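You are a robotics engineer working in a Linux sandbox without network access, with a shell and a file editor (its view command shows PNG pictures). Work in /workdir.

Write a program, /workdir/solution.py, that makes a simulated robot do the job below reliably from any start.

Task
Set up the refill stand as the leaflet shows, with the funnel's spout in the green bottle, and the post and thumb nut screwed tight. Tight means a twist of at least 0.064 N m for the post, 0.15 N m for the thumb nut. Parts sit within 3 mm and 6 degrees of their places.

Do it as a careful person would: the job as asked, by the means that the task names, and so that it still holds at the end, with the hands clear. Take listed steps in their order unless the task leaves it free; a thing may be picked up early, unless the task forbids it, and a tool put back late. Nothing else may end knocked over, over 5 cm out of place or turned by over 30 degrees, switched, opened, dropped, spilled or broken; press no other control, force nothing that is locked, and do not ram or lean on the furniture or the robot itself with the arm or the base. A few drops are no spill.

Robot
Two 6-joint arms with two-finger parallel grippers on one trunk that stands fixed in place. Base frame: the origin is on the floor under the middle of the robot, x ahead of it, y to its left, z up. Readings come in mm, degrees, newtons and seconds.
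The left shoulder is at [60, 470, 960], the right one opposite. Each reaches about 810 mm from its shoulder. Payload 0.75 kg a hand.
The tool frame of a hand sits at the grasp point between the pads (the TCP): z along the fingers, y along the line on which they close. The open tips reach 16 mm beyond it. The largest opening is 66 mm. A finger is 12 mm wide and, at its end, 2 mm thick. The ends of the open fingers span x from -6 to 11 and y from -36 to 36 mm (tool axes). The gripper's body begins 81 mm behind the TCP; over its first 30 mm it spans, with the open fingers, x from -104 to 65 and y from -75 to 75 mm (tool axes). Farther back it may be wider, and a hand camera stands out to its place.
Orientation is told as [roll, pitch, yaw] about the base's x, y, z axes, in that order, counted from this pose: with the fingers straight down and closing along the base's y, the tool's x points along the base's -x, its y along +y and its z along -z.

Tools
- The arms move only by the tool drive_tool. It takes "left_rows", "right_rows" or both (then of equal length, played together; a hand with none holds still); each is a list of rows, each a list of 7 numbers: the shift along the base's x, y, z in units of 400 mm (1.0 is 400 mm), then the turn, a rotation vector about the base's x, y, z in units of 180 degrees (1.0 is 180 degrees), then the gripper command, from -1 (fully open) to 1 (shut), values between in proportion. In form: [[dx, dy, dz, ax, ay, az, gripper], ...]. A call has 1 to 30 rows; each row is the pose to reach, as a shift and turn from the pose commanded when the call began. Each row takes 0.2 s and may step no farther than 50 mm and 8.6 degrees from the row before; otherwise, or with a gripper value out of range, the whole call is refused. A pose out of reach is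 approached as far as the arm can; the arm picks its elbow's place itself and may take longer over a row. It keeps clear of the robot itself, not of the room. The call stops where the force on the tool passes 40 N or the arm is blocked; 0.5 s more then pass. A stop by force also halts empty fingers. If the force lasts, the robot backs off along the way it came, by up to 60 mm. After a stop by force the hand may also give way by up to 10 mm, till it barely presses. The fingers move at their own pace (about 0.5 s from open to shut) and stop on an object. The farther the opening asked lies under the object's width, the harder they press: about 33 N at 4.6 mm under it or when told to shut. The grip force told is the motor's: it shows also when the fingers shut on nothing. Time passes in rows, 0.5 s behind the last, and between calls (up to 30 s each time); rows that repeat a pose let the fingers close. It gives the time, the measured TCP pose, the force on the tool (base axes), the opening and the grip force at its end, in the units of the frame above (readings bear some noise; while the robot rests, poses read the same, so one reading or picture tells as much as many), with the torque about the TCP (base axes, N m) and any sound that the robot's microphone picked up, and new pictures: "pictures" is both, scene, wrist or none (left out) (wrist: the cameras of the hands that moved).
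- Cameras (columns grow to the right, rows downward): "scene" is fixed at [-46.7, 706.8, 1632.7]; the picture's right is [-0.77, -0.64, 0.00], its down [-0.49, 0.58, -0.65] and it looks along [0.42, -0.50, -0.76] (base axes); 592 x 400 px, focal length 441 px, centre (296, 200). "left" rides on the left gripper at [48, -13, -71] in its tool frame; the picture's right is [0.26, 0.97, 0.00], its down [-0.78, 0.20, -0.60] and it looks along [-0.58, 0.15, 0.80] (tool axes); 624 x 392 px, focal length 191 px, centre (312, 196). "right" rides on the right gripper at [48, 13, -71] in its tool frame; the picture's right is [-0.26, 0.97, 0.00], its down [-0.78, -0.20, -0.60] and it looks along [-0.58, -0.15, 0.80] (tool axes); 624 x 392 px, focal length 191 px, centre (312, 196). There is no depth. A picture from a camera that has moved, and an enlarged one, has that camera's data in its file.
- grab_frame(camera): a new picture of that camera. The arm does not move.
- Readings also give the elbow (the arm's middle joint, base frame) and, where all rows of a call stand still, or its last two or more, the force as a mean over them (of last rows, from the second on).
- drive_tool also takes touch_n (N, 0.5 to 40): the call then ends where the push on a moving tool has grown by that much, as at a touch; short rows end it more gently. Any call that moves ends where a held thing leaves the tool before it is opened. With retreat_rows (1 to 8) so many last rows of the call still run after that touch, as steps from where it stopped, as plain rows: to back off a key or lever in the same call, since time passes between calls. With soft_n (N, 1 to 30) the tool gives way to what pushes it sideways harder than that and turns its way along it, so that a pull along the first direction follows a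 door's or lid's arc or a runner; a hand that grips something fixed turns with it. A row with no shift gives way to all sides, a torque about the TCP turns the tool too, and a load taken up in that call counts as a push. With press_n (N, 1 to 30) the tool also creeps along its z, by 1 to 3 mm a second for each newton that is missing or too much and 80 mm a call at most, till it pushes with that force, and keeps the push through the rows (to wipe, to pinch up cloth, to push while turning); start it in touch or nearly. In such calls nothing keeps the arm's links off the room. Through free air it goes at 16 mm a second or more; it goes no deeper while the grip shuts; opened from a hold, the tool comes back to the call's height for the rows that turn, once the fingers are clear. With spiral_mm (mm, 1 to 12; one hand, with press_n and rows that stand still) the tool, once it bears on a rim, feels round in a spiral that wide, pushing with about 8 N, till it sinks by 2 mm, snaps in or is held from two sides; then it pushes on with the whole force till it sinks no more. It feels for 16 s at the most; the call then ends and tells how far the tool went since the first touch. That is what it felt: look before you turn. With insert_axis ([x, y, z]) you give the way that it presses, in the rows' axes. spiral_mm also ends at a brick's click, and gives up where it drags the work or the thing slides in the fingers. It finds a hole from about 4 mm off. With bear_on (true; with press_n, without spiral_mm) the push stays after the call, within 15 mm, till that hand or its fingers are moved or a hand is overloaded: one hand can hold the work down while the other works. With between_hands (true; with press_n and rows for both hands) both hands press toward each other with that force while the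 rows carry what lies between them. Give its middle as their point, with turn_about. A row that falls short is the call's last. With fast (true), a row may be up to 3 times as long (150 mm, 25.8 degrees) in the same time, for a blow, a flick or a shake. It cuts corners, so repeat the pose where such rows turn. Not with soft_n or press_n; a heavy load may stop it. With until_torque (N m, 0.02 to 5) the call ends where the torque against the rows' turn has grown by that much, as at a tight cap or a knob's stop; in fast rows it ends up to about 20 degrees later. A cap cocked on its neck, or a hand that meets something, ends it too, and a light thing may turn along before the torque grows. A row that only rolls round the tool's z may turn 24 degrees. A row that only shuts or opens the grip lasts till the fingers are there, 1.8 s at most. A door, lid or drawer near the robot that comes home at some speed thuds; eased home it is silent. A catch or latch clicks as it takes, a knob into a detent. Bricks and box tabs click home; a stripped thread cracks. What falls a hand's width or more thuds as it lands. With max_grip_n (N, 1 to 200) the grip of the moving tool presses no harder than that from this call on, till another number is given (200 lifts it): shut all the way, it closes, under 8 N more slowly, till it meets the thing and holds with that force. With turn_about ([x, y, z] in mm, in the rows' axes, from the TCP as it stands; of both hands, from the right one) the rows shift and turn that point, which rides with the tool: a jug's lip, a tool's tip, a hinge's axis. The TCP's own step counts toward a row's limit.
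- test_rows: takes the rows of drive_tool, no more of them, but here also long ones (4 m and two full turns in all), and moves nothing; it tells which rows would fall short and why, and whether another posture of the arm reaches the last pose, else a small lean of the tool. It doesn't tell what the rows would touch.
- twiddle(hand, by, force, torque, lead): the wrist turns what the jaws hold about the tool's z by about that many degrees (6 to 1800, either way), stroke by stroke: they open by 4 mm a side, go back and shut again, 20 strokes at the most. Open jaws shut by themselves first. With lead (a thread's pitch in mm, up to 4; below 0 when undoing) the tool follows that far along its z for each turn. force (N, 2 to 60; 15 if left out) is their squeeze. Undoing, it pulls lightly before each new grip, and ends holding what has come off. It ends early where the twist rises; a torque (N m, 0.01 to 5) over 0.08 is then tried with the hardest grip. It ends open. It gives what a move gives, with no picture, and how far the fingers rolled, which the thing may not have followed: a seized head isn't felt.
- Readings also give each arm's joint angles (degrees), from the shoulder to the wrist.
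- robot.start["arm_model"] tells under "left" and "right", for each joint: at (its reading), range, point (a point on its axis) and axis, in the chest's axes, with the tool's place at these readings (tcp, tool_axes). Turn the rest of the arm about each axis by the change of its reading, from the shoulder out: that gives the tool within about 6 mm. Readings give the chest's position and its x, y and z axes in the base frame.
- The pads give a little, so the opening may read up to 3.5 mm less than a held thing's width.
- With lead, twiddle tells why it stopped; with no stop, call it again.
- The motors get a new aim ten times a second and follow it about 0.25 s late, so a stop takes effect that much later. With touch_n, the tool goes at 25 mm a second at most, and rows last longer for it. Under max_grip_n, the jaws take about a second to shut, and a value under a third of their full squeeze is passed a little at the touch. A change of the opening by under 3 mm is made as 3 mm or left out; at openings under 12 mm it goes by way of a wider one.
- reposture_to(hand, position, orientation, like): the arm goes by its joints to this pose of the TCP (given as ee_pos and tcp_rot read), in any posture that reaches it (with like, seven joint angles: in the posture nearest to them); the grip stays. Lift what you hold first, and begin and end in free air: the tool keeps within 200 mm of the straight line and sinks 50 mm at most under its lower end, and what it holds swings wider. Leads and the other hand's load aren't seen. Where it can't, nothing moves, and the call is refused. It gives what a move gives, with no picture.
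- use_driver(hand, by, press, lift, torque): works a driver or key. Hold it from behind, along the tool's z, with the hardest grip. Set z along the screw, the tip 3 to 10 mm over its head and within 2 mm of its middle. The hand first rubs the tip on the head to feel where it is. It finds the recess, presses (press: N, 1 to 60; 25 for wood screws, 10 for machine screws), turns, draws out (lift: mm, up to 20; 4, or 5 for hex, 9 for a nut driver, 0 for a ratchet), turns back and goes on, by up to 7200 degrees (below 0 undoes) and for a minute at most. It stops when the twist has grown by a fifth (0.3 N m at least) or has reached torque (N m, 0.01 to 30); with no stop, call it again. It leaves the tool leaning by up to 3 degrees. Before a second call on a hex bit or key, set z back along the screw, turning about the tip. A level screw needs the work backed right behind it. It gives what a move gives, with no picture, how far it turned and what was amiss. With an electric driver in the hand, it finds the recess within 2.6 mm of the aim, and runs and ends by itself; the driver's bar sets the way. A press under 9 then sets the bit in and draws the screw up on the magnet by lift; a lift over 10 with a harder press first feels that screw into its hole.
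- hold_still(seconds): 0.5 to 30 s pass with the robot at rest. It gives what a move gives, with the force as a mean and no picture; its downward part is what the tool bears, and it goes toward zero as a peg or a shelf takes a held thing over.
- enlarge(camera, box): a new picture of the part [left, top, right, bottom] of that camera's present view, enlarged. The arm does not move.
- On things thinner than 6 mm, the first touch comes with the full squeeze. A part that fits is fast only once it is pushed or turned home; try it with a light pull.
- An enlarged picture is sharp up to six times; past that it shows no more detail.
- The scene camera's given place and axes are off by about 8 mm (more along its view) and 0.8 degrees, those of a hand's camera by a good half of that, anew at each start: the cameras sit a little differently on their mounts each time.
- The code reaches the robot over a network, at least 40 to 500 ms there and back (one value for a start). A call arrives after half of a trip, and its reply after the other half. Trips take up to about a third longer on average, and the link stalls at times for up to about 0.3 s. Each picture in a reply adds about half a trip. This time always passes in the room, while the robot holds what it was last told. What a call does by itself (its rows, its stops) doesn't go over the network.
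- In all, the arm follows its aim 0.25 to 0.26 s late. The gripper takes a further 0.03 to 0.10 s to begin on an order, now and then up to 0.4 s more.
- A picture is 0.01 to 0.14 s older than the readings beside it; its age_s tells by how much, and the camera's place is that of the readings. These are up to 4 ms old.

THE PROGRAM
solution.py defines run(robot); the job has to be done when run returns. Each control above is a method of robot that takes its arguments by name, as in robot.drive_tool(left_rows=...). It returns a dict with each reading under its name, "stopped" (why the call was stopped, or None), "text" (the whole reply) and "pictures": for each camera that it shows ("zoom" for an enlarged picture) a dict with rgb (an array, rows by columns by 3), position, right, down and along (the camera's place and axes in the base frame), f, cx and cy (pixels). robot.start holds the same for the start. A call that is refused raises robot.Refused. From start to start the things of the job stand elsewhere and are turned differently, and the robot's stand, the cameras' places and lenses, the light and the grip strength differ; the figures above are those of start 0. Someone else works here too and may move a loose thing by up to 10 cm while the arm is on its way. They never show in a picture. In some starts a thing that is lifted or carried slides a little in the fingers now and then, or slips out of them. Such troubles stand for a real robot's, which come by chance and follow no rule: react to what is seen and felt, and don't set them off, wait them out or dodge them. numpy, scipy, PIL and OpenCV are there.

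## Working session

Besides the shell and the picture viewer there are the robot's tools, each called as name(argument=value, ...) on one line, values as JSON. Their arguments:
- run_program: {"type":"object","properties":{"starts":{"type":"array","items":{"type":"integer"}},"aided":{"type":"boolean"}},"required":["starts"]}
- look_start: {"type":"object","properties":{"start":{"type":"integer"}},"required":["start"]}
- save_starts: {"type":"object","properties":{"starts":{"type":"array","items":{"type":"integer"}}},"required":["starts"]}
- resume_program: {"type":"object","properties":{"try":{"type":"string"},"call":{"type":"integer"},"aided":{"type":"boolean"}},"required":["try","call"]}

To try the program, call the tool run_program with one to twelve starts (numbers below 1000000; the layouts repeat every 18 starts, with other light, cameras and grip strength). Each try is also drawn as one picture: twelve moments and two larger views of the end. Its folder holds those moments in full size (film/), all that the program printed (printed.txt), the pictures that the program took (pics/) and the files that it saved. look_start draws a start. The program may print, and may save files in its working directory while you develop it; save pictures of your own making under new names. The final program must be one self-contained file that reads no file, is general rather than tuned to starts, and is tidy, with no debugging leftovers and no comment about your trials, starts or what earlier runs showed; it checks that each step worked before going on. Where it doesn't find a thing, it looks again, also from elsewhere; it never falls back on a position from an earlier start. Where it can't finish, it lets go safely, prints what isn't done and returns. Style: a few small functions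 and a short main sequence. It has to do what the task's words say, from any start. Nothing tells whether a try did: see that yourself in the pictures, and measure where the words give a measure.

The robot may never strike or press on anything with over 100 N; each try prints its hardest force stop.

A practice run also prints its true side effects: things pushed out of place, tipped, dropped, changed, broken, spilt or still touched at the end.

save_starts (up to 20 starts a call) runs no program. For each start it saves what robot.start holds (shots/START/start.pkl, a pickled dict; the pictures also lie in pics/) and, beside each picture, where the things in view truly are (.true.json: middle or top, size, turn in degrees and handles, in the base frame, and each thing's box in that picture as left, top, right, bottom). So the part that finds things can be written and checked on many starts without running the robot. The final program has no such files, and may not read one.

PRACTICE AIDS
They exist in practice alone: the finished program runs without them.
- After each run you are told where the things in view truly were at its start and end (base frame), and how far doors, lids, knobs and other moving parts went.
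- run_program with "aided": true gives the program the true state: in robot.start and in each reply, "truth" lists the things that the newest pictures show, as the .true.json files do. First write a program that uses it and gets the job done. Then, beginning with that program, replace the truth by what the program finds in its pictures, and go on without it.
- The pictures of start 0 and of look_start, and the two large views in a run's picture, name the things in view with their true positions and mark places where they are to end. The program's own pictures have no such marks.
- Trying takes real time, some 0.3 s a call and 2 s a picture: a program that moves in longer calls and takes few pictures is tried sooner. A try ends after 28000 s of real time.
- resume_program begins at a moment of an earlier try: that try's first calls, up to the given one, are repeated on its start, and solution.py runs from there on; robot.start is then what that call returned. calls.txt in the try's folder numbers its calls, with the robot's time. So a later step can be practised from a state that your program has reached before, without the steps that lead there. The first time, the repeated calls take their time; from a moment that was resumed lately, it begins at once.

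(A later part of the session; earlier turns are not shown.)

```bash
cd /workdir && cat src/a_kin.py src/b_shapes.py src/c_vision.py
```

```text
"""Sets up the refill stand. Lengths are in mm, angles in degrees, poses are 4 x 4 matrices."""
import collections
import contextlib
import itertools

import cv2
import numpy as np
from scipy.optimize import least_squares
from scipy.spatial import ConvexHull, cKDTree
from scipy.spatial.transform import Rotation as Rot

norm = np.linalg.norm


def note(*words):
    pass


class Trouble(Exception):
    """A step did not work out; tells why, and which thing should be looked for anew."""

    def __init__(self, why, about=None):
        super().__init__(why)
        self.about = about


# ---------------------------------------------------------------- poses and the arms' kinematics

UP = np.array([0., 0., 1.])
DOWN = np.diag([-1., 1., -1.])
SHOULDER = {'left': np.array([60., 470., 960.]), 'right': np.array([60., -470., 960.])}
SIDES, OTHER = ('left', 'right'), {'left': 'right', 'right': 'left'}
UPPER, BEND, FORE, HAND = 305.85, 11.23, 300., 199.8
Q_MIN = np.array([-170, -95, 30, -165, 16, -165.])
Q_MAX = np.array([170, 65, 165, 165, 120, 165.])
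STIFFNESS = np.array([1.15, 4, 3, 1.1, 1.5, .2])  # N m a degree


def turn(vector):
    return Rot.from_rotvec(vector, degrees=True).as_matrix()


def rz(a):
    c, s = np.cos(np.radians(a)), np.sin(np.radians(a))
    return np.array([[c, -s, 0], [s, c, 0], [0, 0, 1]])


def ry(a):
    c, s = np.cos(np.radians(a)), np.sin(np.radians(a))
    return np.array([[c, 0, s], [0, 1, 0], [-s, 0, c]])


def pose(p=(0, 0, 0), R=np.eye(3)):
    T = np.eye(4)
    T[:3, :3], T[:3, 3] = R, p
    return T


def inv(T):
    return pose(-T[:3, :3].T @ T[:3, 3], T[:3, :3].T)


def apply(T, points):
    return np.asarray(points) @ T[:3, :3].T + T[:3, 3]


def shift(T, d):
    return pose(T[:3, 3] + d, T[:3, :3])


def nudge(T, d):
    return pose(T[:3, 3] + d[:3], turn(d[3:]) @ T[:3, :3])


def between(A, B):
    return np.r_[B[:3, 3] - A[:3, 3], Rot.from_matrix(B[:3, :3] @ A[:3, :3].T).as_rotvec(degrees=True)]


def carry(J, lever):
    """The motions J (six rows) as they are felt at the end of a lever."""
    return np.vstack([J[:3] + np.radians(np.cross(J[3:].T, lever)).T, J[3:]])


def bearing(v):
    return np.degrees(np.arctan2(v[1], v[0]))


def angle(a, b):
    return np.degrees(np.arccos(np.clip(a @ b / norm(a) / norm(b), -1, 1)))


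def swing(a, b):
    """The least turn that takes direction a to b."""
    axis = np.cross(a, b)
    return turn(axis / (norm(axis) + 1e-12) * angle(a, b))


def wrap(a):
    return (a + 180) % 360 - 180


def aim(azimuth, tilt=0):
    """A tool that points down, its fingers swung by tilt toward azimuth and its camera on the other side."""
    return rz(azimuth) @ ry(180 - tilt)


def links(side, q):
    """The elbow's and the wrist's places, the tool's pose and the joints' axes."""
    base = rz(q[0])
    elbow = SHOULDER[side] + base @ ry(q[1] + BEND)[:, 2] * UPPER
    fore = base @ ry(q[1] + q[2])
    wrist = elbow + fore[:, 2] * FORE
    rolled = fore @ rz(q[3])
    R = rolled @ ry(q[4]) @ rz(q[5])
    axes = np.array([UP, base[:, 1], base[:, 1], fore[:, 2], rolled[:, 1], R[:, 2]])
    return elbow, wrist, pose(wrist + R[:, 2] * HAND, R), axes


def forward(side, q):
    return links(side, q)[2]


def jacobian(side, q):
    """The tool's motion per degree of each joint, and the share of the arm's weight that each joint bears."""
    elbow, wrist, T, axes = links(side, q)
    pivots = np.array([SHOULDER[side], SHOULDER[side], elbow, wrist, wrist, wrist])
    masses = np.array([(SHOULDER[side] + elbow) / 2, (elbow + wrist) / 2, wrist + T[:3, 2] * 80])
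    levers = np.array([(masses[k:] - p).sum(0) for k, p in zip((0, 0, 1, 2, 2, 2), pivots)])
    load = (np.cross(UP, levers) * axes).sum(1) / 600
    return np.hstack([np.radians(np.cross(axes, T[:3, 3] - pivots)), axes]).T, load


def bending(side, q, direction):
    """For each newton pushed in this direction: how far the soft joints give, and the tool with them."""
    J = jacobian(side, q)[0][:3]
    bend = np.degrees(J.T @ direction) / 1000 / STIFFNESS
    return bend, direction @ J @ bend


def inverse(side, T):
    """The joint angles for a tool pose; out of reach, those of the stretched arm."""
    w = T[:3, 3] - T[:3, 2] * HAND - SHOULDER[side]
    c = np.clip((w @ w - UPPER ** 2 - FORE ** 2) / (2 * UPPER * FORE), -1, 1)
    bend = np.arccos(c)
    lean = np.arctan2(np.hypot(w[0], w[1]), w[2]) - np.arctan2(FORE * np.sin(bend), UPPER + FORE * c)
    q = np.degrees([np.arctan2(w[1], w[0]), lean, bend]) + [0, -BEND, BEND]
    M = (rz(q[0]) @ ry(q[1] + q[2])).T @ T[:3, :3]
    wrist = np.arctan2(M[1, 2], M[0, 2]), np.arccos(np.clip(M[2, 2], -1, 1)), np.arctan2(M[2, 1], -M[2, 0])
    return np.r_[q, np.degrees(wrist)]


def leeway(q):
    """How far the joint nearest to the end of its useful range is from it."""
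    return min((q - Q_MIN).min(), (Q_MAX - q).min())


# ---------------------------------------------------------------- the shapes of the things and of the hand

TABLE, BOARD = 750., 6.
STUD, RECESS = -50., 28.


def lathe(*profile, x=0., y=0.):
    """A body of revolution; the profile is a run of (radius, height)."""
    return 'lathe', np.array([x, y, 0.]), np.array(profile, float)


def box(x0, x1, y0, y1, z0, z1, bevel=0.5):
    return 'box', np.array([[x0, y0, z0], [x1, y1, z1]], float), bevel


SHAPES = {
    'post board': [box(-95, 95, -105, 105, 0, 6, 2.4),
                   lathe((12, 6), (10.4, 6), (10.4, 50.4), (7.4, 50.8), (7.4, 6), x=-45, y=65)],
    'funnel board': [box(-105, 105, -105, 105, 0, 6, 2.4),
                     lathe((22, 6), (20.2, 6), (20.2, 61.3), (15.4, 61.3), (15.4, 6), x=55, y=60)],
    'leaflet': [box(0, 1.5, -210, 210, 0, 297)],
    'foot': [box(-85, 85, -50, 50, 0, 16, 1.8),
             lathe((6, 16.5), (3.9, 16.5), (3.9, 29.3), (3, 30.3), (0, 30.3), x=STUD),
             lathe((40, 16), (31.3, 16), (29.8, 14.5), (29.8, 10), (0, 10), x=RECESS)],
    'post': [lathe((0, 0), (6, 0), (6, 143.4), (5.4, 144), (4, 144), (4, 165), (3, 166), (0, 166))],
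    'sleeve': [lathe((6.5, 0), (11, 0), (11, 117.4), (10.4, 118), (7.5, 118), (6.5, 117), (6.5, 0))],
    'cup': [lathe((0, 0), (28, 0), (29, 1), (29, 23.3), (28.3, 24), (20.9, 24), (19.6, 22.7), (19.6, 4), (0, 4))],
    'bottle': [lathe((0, 0), (17, 0), (19, 2), (19, 78.5), (18.6, 79.9), (9.7, 80.2), (9.7, 92), (7.9, 91.7),
                     (7.9, 70), (0, 70))],
    'ring arm': [lathe((6.4, 0), (13.3, 0), (14, 0.7), (14, 29.4), (13.4, 30), (6.4, 29.5), (6.4, 0)),
                 lathe((15.5, 0), (23, 0), (23, 10), (15.5, 10), (15.5, 0), x=RECESS - STUD),
                 box(12, 57, -8, 8, 0, 11.3)],
    'thumb nut': [lathe((4.3, 0), (14, 0), (14, 13.2), (13.2, 14), (5.1, 14), (4.3, 13.2), (4.3, 0))],
    'funnel': [lathe((0, 0), (3.8, 0), (4.6, 22), (14.8, 38), (14.8, 46), (16.8, 46), (29, 70), (29, 84),
                     (26.6, 83.5), (26.6, 70.3), (13, 48), (0, 30))],
    'strainer': [lathe((0, 0), (25, 0), (26.1, 1.1), (26.1, 9.5), (29, 9.5), (29, 21), (25, 21), (23.9, 19.9),
                       (23.9, 2), (22, 2), (22, 1), (0, 1))],
    'lid': [lathe((0, 0), (23.3, 0), (23.3, 7.4), (29, 7.4), (29, 9.4), (28.6, 9.8), (6.7, 9.8), (6.7, 17.2), (9, 17.2),
                  (9, 27), (8, 28), (0, 28))],
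}
BOARDS = 'post board', 'funnel board'

FINGER_EDGES = np.array([[(-1.6, -0.07, 16), (-23, 5.85, -45)], [(-1.6, -0.07, 16), (8.4, 0, 16.1)],
                         [(8.15, 2.03, 16), (14.2, 15.11, -14)]])
FINGER = [np.array([(-2, 0, 16), (8.5, 0, 16), (8.5, 2, 16), (-2, 2, 16), (-23.5, 5.8, -46), (15.5, 17, -18),
                    (17.5, 5, -46), (-17, 5, -70), (17.5, 5, -62)]),
          np.array([(15.5, 16, -16), (17.5, 30, -24), (18.5, 38, -32), (18.5, 39, -42), (18.5, 30, -62),
                    (17.5, 5, -62), (-17, 5, -70), (-17, 35, -38)])]
PALM = [np.array(list(itertools.product(*span)), float) for span in (
    [(-24, 34), (-76, 76), (-101, -78)], [(-115, 0), (-25, 25), (-140, -93)], [(30, 66), (-26, 26), (-90, -63)],
    [(-40, 40), (-40, 40), (-230, -95)])]


def surface(shape, step):
    """Points all over a shape, about step apart."""
    out = []
    for kind, a, b in shape:
        if kind == 'box':
            out += itertools.product(*(np.linspace(lo, hi, int((hi - lo) / step) + 2) for lo, hi in a.T))
            continue
        for p, q in zip(b, b[1:]):
            for r, z in np.linspace(p, q, int(norm(q - p) / step) + 1, endpoint=False):
                around = np.linspace(0, 2 * np.pi, 4 * int(1.6 * r / step + 1), endpoint=False)
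                out += list(a + np.c_[r * np.cos(around), r * np.sin(around), z + 0 * around])
    return np.array(out)


SKIN = {name: surface(shape, 20 if name == 'leaflet' else 8) for name, shape in SHAPES.items()}


# ---------------------------------------------------------------- edges in pictures

def lathe_edges(profile, eye, step):
    run = np.diff(profile, axis=0)
    length = norm(run, axis=1)
    normal = run[:, ::-1] * [1, -1] / length[:, None]
    away, toward = np.hypot(eye[0], eye[1]) + 1e-6, np.arctan2(eye[1], eye[0])
    out = []
    for k, (r, z) in enumerate(profile):
        a = np.linspace(0, 2 * np.pi, max(10, int(2 * np.pi * r / step)) * (r > 0), endpoint=False)
        sides = normal[max(k - 1, 0):k + 1]
        facing = np.outer(away * np.cos(a - toward) - r, sides[:, 0]) + (eye[2] - z) * sides[:, 1] > 0
        outline = facing[:, 0] != facing[:, -1]
        keep = outline | (facing.all(1) & (sides[0] @ sides[-1] < 0.9))
        c, s, (wide, high) = np.cos(a[keep]), np.sin(a[keep]), sides.mean(0) * 0.2
        out.append(np.c_[r * c, r * s, z + 0 * c, -s, c, 0 * c, wide * c, wide * s, high + 0 * c, outline[keep]])
    for k, (nr, nz) in enumerate(normal):
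        c = (nr * profile[k, 0] + nz * (profile[k, 1] - eye[2])) / (nr * away) if nr > 0.05 else 2
        if abs(c) < 1:
            n = int(length[k] / step) + 1
            r, z = (profile[k] + np.outer((np.arange(n) + 0.5) / n, run[k])).T
            for a in toward + np.arccos(c) * np.array([-1, 1]):
                radial = np.array([np.cos(a), np.sin(a), 0])
                rest = np.r_[(radial * run[k, 0] + UP * run[k, 1]) / length[k], (radial * nr + UP * nz) * 0.2, 1]
                out.append(np.c_[np.outer(r, radial) + np.outer(z, UP), np.tile(rest, (n, 1))])
    return np.vstack(out)


def box_edges(corners, bevel, eye, step):
    out = [np.zeros((0, 10))]
    for along, a, b in itertools.product(range(3), (0, 1), (0, 1)):
        i, j = (along + 1) % 3, (along + 2) % 3
        p, sign, bulge = np.zeros((3, 3))
        sign[i], sign[j], p[i], p[j] = 2 * a - 1, 2 * b - 1, corners[a, i], corners[b, j]
        p -= sign * bevel
        sight = (eye - p) * sign
        if (sight[i] > 0) != (sight[j] > 0):
            lo, hi = corners[:, along] + [bevel + 1, -bevel - 1]
            n = int(abs(hi - lo) / step) + 1
            bulge[i], bulge[j] = abs(sight[j]), abs(sight[i])
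            points = np.tile(p + sign * bulge * bevel / norm(bulge), (n, 1))
            points[:, along] = lo + (hi - lo) * (np.arange(n) + 0.5) / n
            out.append(np.c_[points, np.tile(np.r_[np.eye(3)[along], sign * 0.8, 1], (n, 1))])
    return np.vstack(out)


def edges(name, eye, step):
    """A thing's edges as seen from eye. A row holds a point, its tangent, a hair outward and 1 for an outline."""
    return np.vstack([lathe_edges(b, eye - a, step) + np.r_[a, np.zeros(7)] if kind == 'lathe'
                      else box_edges(a, b, eye, step) for kind, a, b in SHAPES[name]])


def lathe_hit(profile, eye, rays):
    best = np.full(len(rays), np.inf)
    flat, cross = (rays[:, :2] ** 2).sum(1), rays[:, :2] @ eye[:2]
    near = np.nonzero(eye[:2] @ eye[:2] - cross ** 2 / flat < profile[:, 0].max() ** 2)[0]
    if len(near):
        flat, cross, dz = flat[near, None], cross[near, None], rays[near, 2:]
        (r0, z0), (widen, rise) = profile[:-1].T, np.diff(profile, axis=0).T
        rise = np.where(rise == 0, 0.01, rise)
        slope = widen / rise
        at = r0 + slope * (eye[2] - z0)
        A, B, C = flat - (slope * dz) ** 2, cross - at * slope * dz, eye[:2] @ eye[:2] - at ** 2
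        root = B * B - A * C
        t = (-B + np.sqrt(np.abs(root)) * np.array([-1, 1])[:, None, None]) / A
        share = (eye[2] + t * dz - z0) / rise
        t[(root < 0) | (share < 0) | (share > 1) | (t < 0)] = np.inf
        best[near] = t.min((0, 2))
    return best


def first_hit(name, T, eye, rays):
    """How far along each ray, in ray lengths, the thing at pose T is first met."""
    eye, rays = apply(inv(T), eye), rays @ T[:3, :3]
    rays, best = np.where(np.abs(rays) < 1e-9, 1e-9, rays), np.inf
    for kind, a, b in SHAPES[name]:
        if kind == 'box':
            core = a + np.array([[0.4], [-0.4]]) * b - [[0, 0, 0], [0, 0, 6 * (name == 'foot')]]
            t = (core[:, None] - eye) / rays
            enter, leave = t.min(0).max(1), t.max(0).min(1)
            best = np.minimum(best, np.where((enter < leave) & (enter > 0), enter, np.inf))
        else:
            best = np.minimum(best, lathe_hit(b, eye - a, rays))
    return best


def sample(image, uv):
    uv = uv.astype(np.float32)
    return cv2.remap(image, uv[..., 0], uv[..., 1], cv2.INTER_LINEAR, borderMode=cv2.BORDER_REPLICATE)


class Picture:
    """A hand camera's picture, with the motor angles at which it was taken."""

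    def __init__(self, shot, side, motors):
        self.rgb, self.side, self.motors = shot['rgb'], side, motors
        self.soft = cv2.GaussianBlur(np.sqrt(self.rgb.astype(np.float32) + 6) * 16, (0, 0), 0.7)
        self.f, self.centre = shot['f'], np.array([shot['cx'], shot['cy']]) - 0.5
        self.size = np.array(self.rgb.shape[1::-1])
        self.free, self.shares = np.ones(self.rgb.shape[:2], np.uint8), None

    def pixels(self, local):
        return self.centre + self.f * local[..., :2] / np.maximum(local[..., 2:], 1e-3)

    def shows(self, uv, margin=3):
        inside = ((uv > margin) & (uv < self.size - 1 - margin)).all(-1)
        at = np.clip(uv, 0, self.size - 1).round().astype(int)
        return inside & (self.free[at[..., 1], at[..., 0]] > 0)

    def mask_fingers(self, mount, gap):
        for side, hull in itertools.product((-1, 1), FINGER):
            uv = self.pixels(apply(inv(mount), (hull + [0, gap / 2, 0]) * [1, side, 1]))
            cv2.fillConvexPoly(self.free, cv2.convexHull(np.clip(uv, -2e4, 2e4).round().astype(np.int32)), 0)
        self.free = cv2.erode(self.free, np.ones((3, 3), np.uint8), iterations=2 + int(self.f / 300))
        return self

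    def peaks(self, uv, normal, reach):
        """Where, within reach pixels across each edge point, the colour steps, and how clearly; a mesh counts little."""
        line = uv[:, None] + normal[:, None] * np.arange(-reach - 1, reach + 2)[:, None]
        along = normal[:, None, ::-1] * [1, -1] * (2.5 if self.f > 330 else 1)
        colour = sum(sample(self.soft, line + k * along) for k in range(-2, 3)) / 5
        step = colour[:, 2:] - colour[:, :-2]
        grey = step.mean(2, keepdims=True)
        strength = np.sqrt(grey[..., 0] ** 2 + 2 * ((step - grey) ** 2).sum(2)) * self.shows(line[:, 1:-1], 1)
        a, b, c = strength[:, :-2], strength[:, 1:-1], strength[:, 2:]
        peak = (b > a) & (b >= c) & (a > 0) & (c > 0)
        offset = np.arange(1 - reach, reach) + 0.5 * (a - c) / np.minimum(a - 2 * b + c, -1e-6) * peak
        weight = peak * np.clip((b - 2.5) / 10, 0, 1) * (0.6 + 0.4 * np.minimum(b / 60, 1))
        crowd = cv2.boxFilter(weight, -1, (25, 1), normalize=False, borderType=cv2.BORDER_CONSTANT)
        return offset, weight / np.maximum(1, crowd / 2.7) ** 3


def visible_edges(pic, camera, name, world):
    """The edges of a thing that a picture should show, and their normals in it; world holds all poses."""
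    T, eye = world[name], camera[:3, 3]
    e = edges(name, apply(inv(T), eye), max(0.6, 4 * norm(eye - apply(T, SKIN[name].mean(0))) / pic.f))
    local = inv(camera) @ T
    p = apply(local, e[:, :3])
    e = e[(p[:, 2] > 15) & pic.shows(pic.pixels(p))]
    for other in world:
        if len(e):
            rays = apply(T, e[:, :3] + e[:, 6:9]) - eye
            e = e[first_hit(other, world[other], eye, rays) > 1 - 0.5 / norm(rays, axis=1)]
    d = pic.pixels(apply(local, e[:, :3] + 0.1 * e[:, 3:6])) - pic.pixels(apply(local, e[:, :3]))
    return e, d[:, ::-1] * [1, -1] / (norm(d, axis=1, keepdims=True) + 1e-9)


def finger_outline(pic, mount, gap):
    """Points on the fingers' outlines, their pixels and their outward normals there."""
    line = np.repeat([0, 1, 2], (30, 8, 20))
    share = np.r_[np.linspace(.06, .94, 30), np.linspace(.2, .8, 8), np.linspace(.08, .92, 20)][:, None]
    run = (FINGER_EDGES[:, 1] - FINGER_EDGES[:, 0])[line]
    outward = np.array([(-.3, -1, 0), (0, -.5, 1), (1, 1, 0)])[line]
    P, run, outward = (np.vstack([v * [1, -1, 1], v])
                       for v in (FINGER_EDGES[line, 0] + run * share + [0, gap / 2, 0], run, outward))
    uv, ahead, out = (pic.pixels(apply(inv(mount), P + d)) for d in (0, run / 100, outward))
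    normal = (ahead - uv)[:, ::-1] * [1, -1]
    return P, uv, normal * (np.sign((normal * (out - uv)).sum(1)) / norm(normal, axis=1))[:, None]


def find_mount(pics, gap, nominal):
    """The camera's true pose in the tool frame, from the open fingers, and the share of their outline found."""
    P, _, normal = finger_outline(pics[0], nominal, gap)
    shifts = np.mgrid[-12:13, -12:13, -12:13].reshape(3, -1).T
    uv, grey = pics[0].pixels(apply(inv(nominal), P - shifts[:, None])), pics[0].soft.mean(2)
    contrast = sample(grey, uv + 2 * normal) - sample(grey, uv - 2 * normal)
    d = np.r_[shifts[np.clip(contrast, -25, 25).sum(1).argmax()], 0., 0, 0]
    for width in (1., .6, .4, .3, .2, .2):
        seen = []
        for pic in pics:
            P, uv, normal = finger_outline(pic, nudge(nominal, d), gap)
            offset, w = pic.peaks(uv, normal, 20)
            w = w * np.exp(-0.5 * (offset / np.hypot(width * pic.f / 90, 0.7)) ** 2)
            ok, place = w.sum(1) > 0.2, (uv * normal).sum(1) + (w * offset).sum(1) / (w.sum(1) + 1e-9)
            seen.append((pic, P[ok], normal[ok], place[ok]))
        d = least_squares(lambda v: np.concatenate([v / [3, 3, 3, .3, .3, .3]] + [
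            (pic.pixels(apply(inv(nudge(nominal, v)), P)) * n).sum(1) - at for pic, P, n, at in seen]),
            d, loss='soft_l1').x
    return nudge(nominal, d), len(seen[0][1]) / len(uv)
```

```bash
cd /workdir && cat src/d_belief.py src/f_find.py
```

```text
# ---------------------------------------------------------------- where the things and the hands truly are

LIKE, SURE = 0.45, 0.62
WANDER = np.array([.6, .6, .6, .13, .13, .13])
ARM_SPREAD = np.r_[1.5, 1.5, 1.5, 3.5, 2, 4, .4, 1.5, 2.5, 2.5, 6, 6, 5, .4, .4, 1.5, WANDER]


def true_tool(side, motors, errors):
    """The tool's pose at these motor angles, and how it moves with the arm's errors.

    The errors are the joints' offsets, their sag, the base's shift and lean, the hand's length and a local rest."""
    load = jacobian(side, motors)[1]
    q = motors + errors[:6] + load * np.r_[0, errors[6:10], 0]
    J, T = jacobian(side, q)[0], forward(side, q)
    base = carry(np.eye(6)[:, :5], T[:3, 3] - SHOULDER[side])
    B = np.c_[J, (J * load)[:, 1:5], base, np.r_[T[:3, 2], 0, 0, 0], np.eye(6)]
    return nudge(T, B[:, 10:] @ errors[10:]), B


class Belief:
    """A Kalman filter over both arms' errors and the poses of all things; a thing may ride on a hand or a thing."""

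    def __init__(self):
        spreads = {**{side: ARM_SPREAD for side in SHOULDER}, **{name: np.ones(6) for name in SHAPES}}
        ends = np.cumsum([len(s) for s in spreads.values()])
        self.slot = {name: np.arange(end - len(s), end) for (name, s), end in zip(spreads.items(), ends)}
        self.x, self.P = np.zeros(ends[-1]), np.diag(np.concatenate(list(spreads.values())) ** 2)
        self.anchor, self.motors, self.mount, self.looked_at = {}, {}, {}, {}

    def __contains__(self, name):
        return name in SHOULDER or name in self.anchor and self.anchor[name][0] in (None, *SHOULDER, *self.anchor)

    def __getitem__(self, name):
        return self.locate(name)[0]

    def world(self):
        return {name: self[name] for name in self.anchor if name in self}

    def locate(self, name, motors=None):
        """The pose of a thing or a hand, and how it moves with the state."""
        J, k = np.zeros((6, len(self.x))), self.slot[name]
        if name in SHOULDER:
            T, J[:, k] = true_tool(name, self.motors[name] if motors is None else motors, self.x[k])
            return T, J
        if name not in self.anchor:
            raise Trouble('the %s is not found' % name, name)
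        parent, local = self.anchor[name]
        base, J = self.locate(parent) if parent else (np.eye(4), J)
        T = base @ nudge(local, self.x[k])
        J = carry(J, T[:3, 3] - base[:3, 3])
        J[:, k] = np.kron(np.eye(2), base[:3, :3])
        return T, J

    def family(self, name):
        """A thing and all that ride on it."""
        return [name] + [n for n, (parent, _) in self.anchor.items() if parent == name]

    def camera(self, pic):
        (T, J), mount = self.locate(pic.side, pic.motors), self.mount[pic.side]
        return T @ mount, carry(J, T[:3, :3] @ mount[:3, 3])

    def put(self, name, T, spread, parent=None):
        """Starts a thing anew at T; the spread is along and about its parent's axes."""
        k = self.slot[name]
        self.anchor[name] = parent, inv(self[parent]) @ T if parent else T
        self.x[k] = self.P[k] = self.P[:, k] = 0
        self.loosen(name, spread)

    def move(self, name, T):
        """Moves a thing, and what rides on it, without changing how sure its pose is."""
        parent, local = self.anchor[name]
        self.x[self.slot[name]] = between(local, inv(self[parent]) @ T if parent else T)

    def strays(self, name, spread):
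        """The six ways in which a thing may stray by this spread; in a hand, it turns about the pads."""
        parent, local = self.anchor.get(name, (None, None))
        return carry(np.diag(spread), local[:3, 3] - 8 * UP if parent in SHOULDER else np.zeros(3))

    def loosen(self, name, spread):
        k, ways = self.slot[name][-6:], self.strays(name, spread)
        self.P[np.ix_(k, k)] += ways @ ways.T

    def state(self):
        return self.x.copy(), self.P.copy(), dict(self.anchor)

    def restore(self, state):
        self.x, self.P, self.anchor = state[0].copy(), state[1].copy(), dict(state[2])

    def age(self, side):
        """Lets an arm's local error wander by as much as the arm has moved since its last look."""
        k, moved = self.slot[side][-6:], norm(self.motors[side] - self.looked_at.get(side, 0))
        kept = 0.97 * np.exp(-moved / 50)
        self.x[k] *= kept
        self.P[k] *= kept
        self.P[:, k] *= kept
        self.loosen(side, WANDER * np.sqrt(1 - kept ** 2))
        self.looked_at[side] = self.motors[side]

    def motors_for(self, side, T):
        """The motor angles that truly bring the tool to T."""
        errors, q = self.x[self.slot[side]], inverse(side, T)
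        B = true_tool(side, q - errors[:6], errors)[1]
        q = inverse(side, nudge(T, -B[:, 10:] @ errors[10:])) - errors[:6]
        return q - jacobian(side, q)[1] * np.r_[0, errors[6:10], 0]


def middle(belief, name):
    return apply(belief[name], SKIN[name].mean(0))


class Trace:
    """A thing's edges in one picture, with the colour steps near each."""

    def __init__(self, belief, pic, name, world, camera):
        self.pic, self.name = pic, name
        self.e, self.normal = visible_edges(pic, camera[0], name, world)
        if len(self.e):
            self.at, D, self.scale = self.project(belief.locate(name), camera)
            self.doubt = np.sqrt(((D @ belief.P) * D).sum(1).mean()) / self.scale

    def project(self, thing, camera):
        """How far along their normals the edges lie, how that moves with the state, and the pixels per mm."""
        (T, J), (C, Jc) = thing, camera
        P = apply(T, self.e[:, :3])
        local = apply(inv(C), P)
        z, self.uv = local[:, 2:], self.pic.pixels(local)
        d = self.pic.f / z * np.c_[self.normal, -(self.normal * local[:, :2]).sum(1) / z[:, 0]] @ C[:3, :3].T
        D = np.c_[d, np.radians(np.cross(P - T[:3, 3], d))] @ (J - carry(Jc, T[:3, 3] - C[:3, 3]))
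        return (self.uv * self.normal).sum(1), D, self.pic.f / np.median(z)

    def gather(self, width):
        offset, self.weight = self.pic.peaks(self.uv, self.normal, int(min(2.5 * width * self.scale, 62)) + 12)
        self.place, self.width = self.at[:, None] + offset, width

    def pull(self, belief, camera, narrowing):
        """The normal equations by which the colour steps pull on the state."""
        at, D, scale = self.project(belief.locate(self.name), camera)
        width, miss = max(0.2, self.width * narrowing) * scale, self.place - at[:, None]
        w = self.weight * np.exp(-0.5 * (miss / np.hypot(width, 0.7)) ** 2)
        total = w.sum(1) + 1e-9
        self.found = total / (total + 0.15)
        W = self.found * (0.5 + 0.5 * self.e[:, 9]) / (0.25 + 0.25 * width ** 2) / max(1, len(at) / 50)
        return D.T @ (D * W[:, None]), D.T @ (W * (w * miss).sum(1) / total)


def fit(belief, pics, names, widest=16):
    """Updates the belief till the things' edges lie on the pictures'; gives each one's share of outline found."""
    prior, info = belief.x.copy(), np.linalg.inv(belief.P)
    for stage in range(5):
        world, cameras = belief.world(), {p: belief.camera(p) for p in pics}
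        traces = [t for t in (Trace(belief, p, n, world, cameras[p]) for p in pics for n in names) if len(t.e) > 5]
        for t in traces:
            t.gather(min(1.3 * t.doubt + 0.3, widest) / 3 ** stage)
        last = all(t.width < 0.5 for t in traces)
        for narrowing in np.geomspace(1, 0.33, 5):
            H, g, cameras = info.copy(), info @ (prior - belief.x), {p: belief.camera(p) for p in pics}
            for t in traces:
                dH, dg = t.pull(belief, cameras[t.pic], narrowing)
                H, g = H + dH, g + dg
            belief.x += np.linalg.solve(H, g) * (1 if last else 1.3)
        if last:
            break
    belief.P = np.linalg.inv(H)
    found = {n: np.concatenate([t.found[t.e[:, 9] > 0] for t in traces if t.name == n] + [[]]) for n in names}
    return {n: f.mean() for n, f in found.items() if len(f) >= 15}


def observe(belief, pics, names, widest=16):
    """Like fit, but what does not look as it should is left out of the update."""
    before, names = belief.state(), [n for n in names if n in belief]
    scores = fit(belief, pics, names, widest)
    good = [n for n in scores if scores[n] > LIKE]
    if len(good) < len(scores):
        belief.restore(before)
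        scores.update(fit(belief, pics, good, widest))
    return scores


def likeness(belief, scores, name, unseen=0):
    """How well a thing and those that ride on it look as they should."""
    shares = [scores[n] for n in belief.family(name) if n in scores]
    return (np.mean(shares) + shares[0]) / 2 if shares else unseen


def search(belief, pics, name, spread):
    """Fits a thing from several starts round its believed pose. Gives the best score and state; changes nothing."""
    start, best, ways = belief.state(), (-1, None), belief.strays(name, spread).T[np.greater(spread, 3)]
    for seed in [np.zeros(6), *ways, *-ways]:
        if best[0] < 0.72:
            belief.loosen(name, spread)
            belief.x[belief.slot[name]] += 1.3 * seed
            score = likeness(belief, fit(belief, pics, belief.family(name), 6), name)
            best = max(best, (score, belief.state()), key=lambda b: b[0])
            belief.restore(start)
    return best


# ---------------------------------------------------------------- finding the things

# Mean and spread of log(red / green), log(blue / green) and log(brightness).
TINTS = {'wood': (.37, -.85, 4.5, .055, .2, .3), 'board': (-.11, 0, 4.6, .03, .03, .25),
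         'teal': (-.23, -.07, 4.5, .06, .04, .3), 'black': (.02, -.09, 3.5, .08, .08, .3),
         'grey': (0, -.08, 4.25, .04, .04, .22), 'white': (.03, -.14, 4.95, .04, .05, .3),
         'glare': (0, -.03, 5.5, .05, .15, .12), 'red': (.74, -.19, 4.4, .2, .1, .45),
         'yellow': (.19, -.9, 4.8, .055, .35, .5), 'green': (-.45, -.67, 4.1, .15, .17, .4),
         'brass': (.29, -1.1, 3.85, .09, .25, .27), 'blue': (-.4, .35, 4.2, .12, .12, .5)}
LOOKS = {'post board': ['board'], 'funnel board': ['board'], 'leaflet': ['white', 'glare'], 'foot': ['teal'],
         'post': ['grey', 'white', 'glare', 'black'], 'sleeve': ['black'], 'cup': ['yellow'], 'bottle': ['green'],
         'ring arm': ['red'], 'thumb nut': ['yellow', 'glare', 'brass'], 'funnel': ['white', 'glare', 'grey'],
         'strainer': ['blue'], 'lid': ['grey']}
# The ways in which things rest, as they are laid out and, besides, after a fall.
RESTS = {'leaflet': [ry(29)], 'bottle': [ry(0), ry(90)], 'funnel': [ry(0), ry(71)], 'thumb nut': [ry(0), ry(22)]}
FALLEN = {'post': [ry(90)], 'sleeve': [ry(90)], 'cup': [ry(90), ry(180)], 'thumb nut': [ry(90)], 'funnel': [ry(180)],
          'strainer': [ry(90), ry(180)], 'lid': [ry(138.5), ry(180)],
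          'ring arm': [ry(pitch) @ turn([roll, 0, 0]) for pitch, roll in ((-6.6, 90), (-6.6, -90), (12.9, 180))]}
YAWS = {'leaflet': range(-30, 31, 3), 'foot': range(0, 360, 6), 'ring arm': range(0, 360, 8),
        **{board: range(-120, -59, 4) for board in BOARDS}}
REGIONS = {'post board': ((240, 560), (-450, -150)), 'funnel board': ((240, 560), (0, 350)),
           'leaflet': ((500, 800), (-150, 400))}
WORKTOP = (190, 680), (-600, 460)


def floor_at(belief, places):
    """The height of the table, a board or the foot under each place."""
    height = np.full(np.shape(places)[:-1], TABLE)
    for slab in filter(belief.__contains__, (*BOARDS, 'foot')):
        corner = SHAPES[slab][0][1][1]
        height[(np.abs(apply(inv(belief[slab]), places)) < corner)[..., :2].all(-1)] = TABLE + corner[2]
    return height


def grid(x, y, step):
    return np.mgrid[x[0]:x[1] + 0.1:step, y[0]:y[1] + 0.1:step, 0:1].reshape(3, -1).T


def read(pic, camera, image, points, unseen=0):
    """An image's values where the picture shows these points."""
    uv = pic.pixels(apply(inv(camera), points)).reshape(-1, 2)
    values, shown = np.full((len(uv),) + image.shape[2:], unseen, np.float32), np.nonzero(pic.shows(uv))[0]
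    for k in range(0, len(shown), 30000):
        values[shown[k:k + 30000]] = sample(image, uv[None, shown[k:k + 30000]])[0]
    return values.reshape(points.shape[:-1] + image.shape[2:])


def tint_shares(pic, camera):
    """How likely each pixel is to have each tint. The table and the boards tell the camera's colour cast."""
    r, g, b = np.log(cv2.GaussianBlur(pic.rgb.astype(np.float32), (0, 0), 0.9) + 8).transpose(2, 0, 1)
    x, tints = np.dstack([r - g, b - g, (r + g + b) / 3]), np.array(list(TINTS.values()), np.float32)
    top = read(pic, camera, x, grid((250, 500), (-450, 350), 6) + TABLE * UP)
    for width in (2, 1.5, 1):
        miss = top[:, None] - tints[:2, :3]
        w = np.exp(-0.5 * ((miss / tints[:2, 3:] / width) ** 2).sum(2))[..., None] / tints[:2, 3:] ** 2
        cast = (w * miss).sum((0, 1)) / (w.sum((0, 1)) + 10 / tints[1, 3:] ** 2)
        x, top = x - cast, top - cast
    like = np.array([np.exp(-0.5 * (((x - t[:3]) / t[3:]) ** 2).sum(2)) for t in tints])
    return dict(zip(TINTS, like / (like.sum(0) + 0.02)))


class Clues:
    """What a wide picture tells of one thing: where its colour is, and where edges are."""

    def __init__(self, belief, pic, name):
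        self.belief, self.pic, self.name, self.camera = belief, pic, name, belief.camera(pic)[0]
        pic.shares = pic.shares or tint_shares(pic, self.camera)
        size = np.ptp(SKIN[name], axis=0).max()
        self.step, blur = 3 + size / 35, 1 + size / 140
        self.blinds = {n: T for n, T in belief.world().items() if n != 'leaflet' and name in GRIPS}
        self.colour = sum(pic.shares[t] for t in LOOKS[name])
        if name == 'post':
            self.blob = 1.5 * np.maximum(0, cv2.blur(self.colour, (7, 7)) - cv2.blur(self.colour, (35, 35)))
        else:
            self.blob = self.colour * (1 - 0.7 * cv2.blur(self.colour, (int(size * 2),) * 2))
        soft = cv2.GaussianBlur(pic.soft, (0, 0), blur)
        gv, gu = np.gradient(3 * soft - 2 * soft.mean(2, keepdims=True), axis=(0, 1))
        doubled = np.dstack([(gu * gu - gv * gv).mean(2), 2 * (gu * gv).mean(2)])
        strength = norm(doubled, axis=2, keepdims=True) + 1e-6
        self.edges = doubled / strength * np.minimum(np.sqrt(strength) * blur / 7, 1)

    def at(self, image, points, unseen=0):
        return read(self.pic, self.camera, image, points, unseen)

    def places(self, rest):
        """Where, over the table and before the leaflet, the thing's middle may be."""
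        places, eye, shares = grid(*REGIONS.get(self.name, WORKTOP), self.step), self.camera[:3, 3], self.pic.shares
        height = SKIN[self.name] @ rest[2]
        places[:, 2] = TABLE
        if self.name not in REGIONS:
            places[:, 2] = floor_at(self.belief, places)
            top = cv2.blur(shares['wood'] + shares['board'] + shares['teal'], (61, 61))
            places = places[self.at(top, places, 1) > 0.2] + UP * (height.mean() - height.min())
            places = places[self.at(cv2.dilate(self.blob, np.ones((11, 11))), places) > 0.25]
            if 'leaflet' in self.belief:
                return places[first_hit('leaflet', self.belief['leaflet'], eye, places - eye) > 1.03]
            return places
        return places + UP * (height.mean() - height.min())

    def guesses(self, rests):
        """Poses in which the thing would cover most of its colour."""
        middle, out = SKIN[self.name].mean(0), []
        body, sign = SKIN[self.name][np.linspace(0, len(SKIN[self.name]) - 1, 50).astype(int)], np.ones(50)
        if self.name == 'leaflet':
            body = np.array(list(itertools.product([0], np.linspace(-228, 228, 16), (-18, 14, 50))))
            sign = np.where((np.abs(body[:, 1]) < 210) & (body[:, 2] > 0), 1., -1.)
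        for rest in rests:
            places, found = self.places(rest), []
            yaws = YAWS.get(self.name, range(0, 360, 12) if abs(rest[2, 2]) < 0.99 else [0])
            for R in (rz(yaw) @ rest for yaw in yaws if len(places)):
                cover = self.at(self.blob, places[:, None] + (body - middle) @ R.T, 0.15) @ sign
                for _ in range(2 if len(yaws) > 1 else 10):
                    k = cover.argmax()
                    found.append((cover[k], pose(places[k] - R @ middle, R)))
                    cover[norm(places - places[k], axis=1) < 25] = 0
            out += [T for cover, T in sorted(found, key=lambda f: -f[0])[:40] if cover > 0.5 * max(f[0] for f in found)]
        return out

    def support(self, T, shifts):
        """The sum of how well edges and colour bear out the thing's edges, for each shift of T; and their weight."""
        e, normal = visible_edges(self.pic, self.camera, self.name, {**self.blinds, self.name: T})
        weight, outline = 0.4 + 0.6 * e[:, 9], e[e[:, 9] > 0]
        doubled = np.c_[normal[:, 0] ** 2 - normal[:, 1] ** 2, 2 * normal.prod(1)] * weight[:, None]
        hair = outline[:, 6:9] / norm(outline[:, 6:9], axis=1, keepdims=True) * self.step / 1.5
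        inside, outside = (self.at(self.colour, apply(T, outline[:, :3] + d) + shifts) for d in (-hair, hair))
        along = (self.at(self.edges, apply(T, e[:, :3]) + shifts) * doubled).sum((1, 2))
        return 0.6 * along + 0.4 * (inside * (1 - 0.6 * outside)).mean(1) * weight.sum() if len(outline) else 0 * along, weight.sum()

    def inner_colour(self, T):
        """How much of the thing's colour there is at each point just inside its outline."""
        e = visible_edges(self.pic, self.camera, self.name, {**self.blinds, self.name: T})[0]
        e = e[e[:, 9] > 0]
        return self.at(self.colour, apply(T, e[:, :3] - e[:, 6:9] / norm(e[:, 6:9], axis=1, keepdims=True) * self.step / 1.5))


def clues(belief, pics, name):
    return [Clues(belief, pic, name) for pic in pics]


def rank(views, guesses, reach=3, parts=2):
    """The guessed poses, each shifted by a few steps to where it fits best, with their scores; the likeliest first."""
    span = -reach * views[0].step, reach * views[0].step
    shifts, tried, ranked = grid(span, span, views[0].step / parts)[:, None], [], []
    for T in guesses:
        if all(np.abs(between(T, G) / [8, 8, 4, 1, 1, 1]).max() > 1 for G in tried):
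            tried.append(T)
            votes = [view.support(T, shifts) for view in views]
            score = sum(v[0] for v in votes) / (sum(v[1] for v in votes) + 10)
            ranked.append((score.max(), shift(T, shifts[score.argmax(), 0])))
    return sorted(ranked, key=lambda r: -r[0])


def refine_post(belief, views, T):
    """The best pose near that of the lying post: turned a little or end for end, level or propped on what is under it."""
    skin, centre = SKIN['post'], SKIN['post'].mean(0)
    others = cKDTree(np.vstack([apply(P, SKIN[n]) for n, P in belief.world().items() if n not in BOARDS]))
    for yaws in (-4, 0, 4), (-1.5, 0, 1.5, 180), (0, 180):
        options = []
        for yaw in yaws:
            poses = [pose(apply(T, centre), rz(yaw) @ T[:3, :3] @ ry(pitch)) @ pose(-centre) for pitch in range(-8, 9)]
            lifts = [(floor_at(belief, points) - points[:, 2]).max() for points in (apply(P, skin) for P in poses)]
            options += poses[8], shift(poses[np.argmin(lifts)], min(lifts) * UP)
        score, T = max(((score - 0.1 * (others.query(apply(P, skin * UP))[0].min() < 4), P)
                        for score, P in rank(views, options, 4, 4)), key=lambda r: r[0])
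    return score, T


def tie(belief, pics, name):
    """Brings the errors of the arm that took the pictures roughly into line with a thing that the other arm found."""
    (T, J), (C, Jc) = belief.locate(name), belief.camera(pics[0])
    score, seen = rank(clues(belief, pics, name), [T], 7)[0]
    D = (J - carry(Jc, T[:3, 3] - C[:3, 3]))[:2]
    note('tie', score, (seen - T)[:2, 3])
    belief.x += belief.P @ D.T @ np.linalg.solve(D @ belief.P @ D.T, (seen - T)[:2, 3]) * (score > 0.33)
    observe(belief, pics, [name], 5)


def grown(name, T, by):
    """A thing's skin at pose T, moved outward from its middle."""
    outward = SKIN[name] - SKIN[name].mean(0)
    return apply(T, SKIN[name] + by * outward / norm(outward, axis=1, keepdims=True))


def rest_spread(belief, name, T):
    """How far a thing may be off a guess: little in height and lean where it stands on a level floor."""
    if name in BOARDS or abs(T[2, 2]) > 0.99 and not np.ptp(floor_at(belief, grown(name, T, 6))):
        return [30, 30, 0.3, 0.3, 0.3, 8]
    return [30, 30, 3, 8, 8, 8]


def overlaps(belief, name):
    """Whether a part would take up the room of another thing, or lie within one."""
    world, around = {n: T for n, T in belief.world().items() if n != name}, [rz(a)[:, 0] for a in range(0, 360, 60)]
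    others = np.vstack([apply(T, SKIN[n]) for n, T in world.items()])
    gaps = cKDTree(others[others[:, 2] > TABLE + BOARD + 3]).query(apply(belief[name], SKIN[name]))[0]
    return (gaps < 4.5).mean() > 0.3 or any(
        first_hit(n, T, middle(belief, name), np.array(around)).max() < 60 for n, T in world.items())


def plausible(belief, views, name):
    """1 for a thing that has its colour; less where it lacks it, and for a part that would be sunk into the floor."""
    colour, core = np.concatenate([view.inner_colour(belief[name]) for view in views]), grown(name, belief[name], -3)
    sunk = (np.minimum(floor_at(belief, core), TABLE + BOARD) - core[:, 2]).max() * (name in GRIPS)
    return min(1, 0.6 + 2 * colour.sum() / max(1, len(colour))) * np.interp(sunk, [1.5, 4.5], [1, 0.78])


def find(belief, pics, name, hints=(), fallen=False):
    """Searches the pictures for a thing, round the hinted poses first, and puts it into the belief if it is found."""
    belief.anchor.pop(name, None)
    start, best, views = belief.state(), (0.5 + 0.05 * fallen, None), clues(belief, pics, name)
    for T in hints:
        belief.put(name, T, np.full(6, 0.5))
        share, state = search(belief, pics, name, [2, 2, 3.5, 7, 7, 3] if fallen else [1.5, 1.5, 2, 1.5, 1.5, 3])
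        belief.restore(state)
        note('hint', name, share, plausible(belief, views, name))
        best = max(best, (share * plausible(belief, views, name), state), key=lambda b: b[0])
        belief.restore(start)
    rests, to_beat = RESTS.get(name, [ry(0)]) + FALLEN.get(name, []) * fallen, best[0] + 0.07 * bool(best[1])
    settled = best[0] > SURE + (0.06 if fallen else -0.08)
    ranked = [] if settled else rank(views, [T for view in views for T in view.guesses(rests)])
    if name == 'post':
        ranked = sorted((refine_post(belief, views, T) if abs(T[2, 2]) < 0.1 else (score, T) for score, T in ranked[:8]),
                        key=lambda r: -r[0])
    for score, T in ranked[:4 + 4 * fallen]:
        if score > max(0.33, 0.85 * ranked[0][0]):
            belief.put(name, T, rest_spread(belief, name, T))
            share = likeness(belief, fit(belief, pics, belief.family(name), 3 + np.ptp(SKIN[name], axis=0).max() / 50), name)
            share *= min(1, 0.5 + score) * plausible(belief, views, name)
            if share > max(best[0], to_beat) and not (name in GRIPS and overlaps(belief, name)):
                best = share, belief.state()
            belief.restore(start)
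    belief.restore(best[1] or start)
    note('find', name, np.array([r[0] for r in ranked[:4]]), round(best[0], 2))
    return best[0] * bool(best[1])
```

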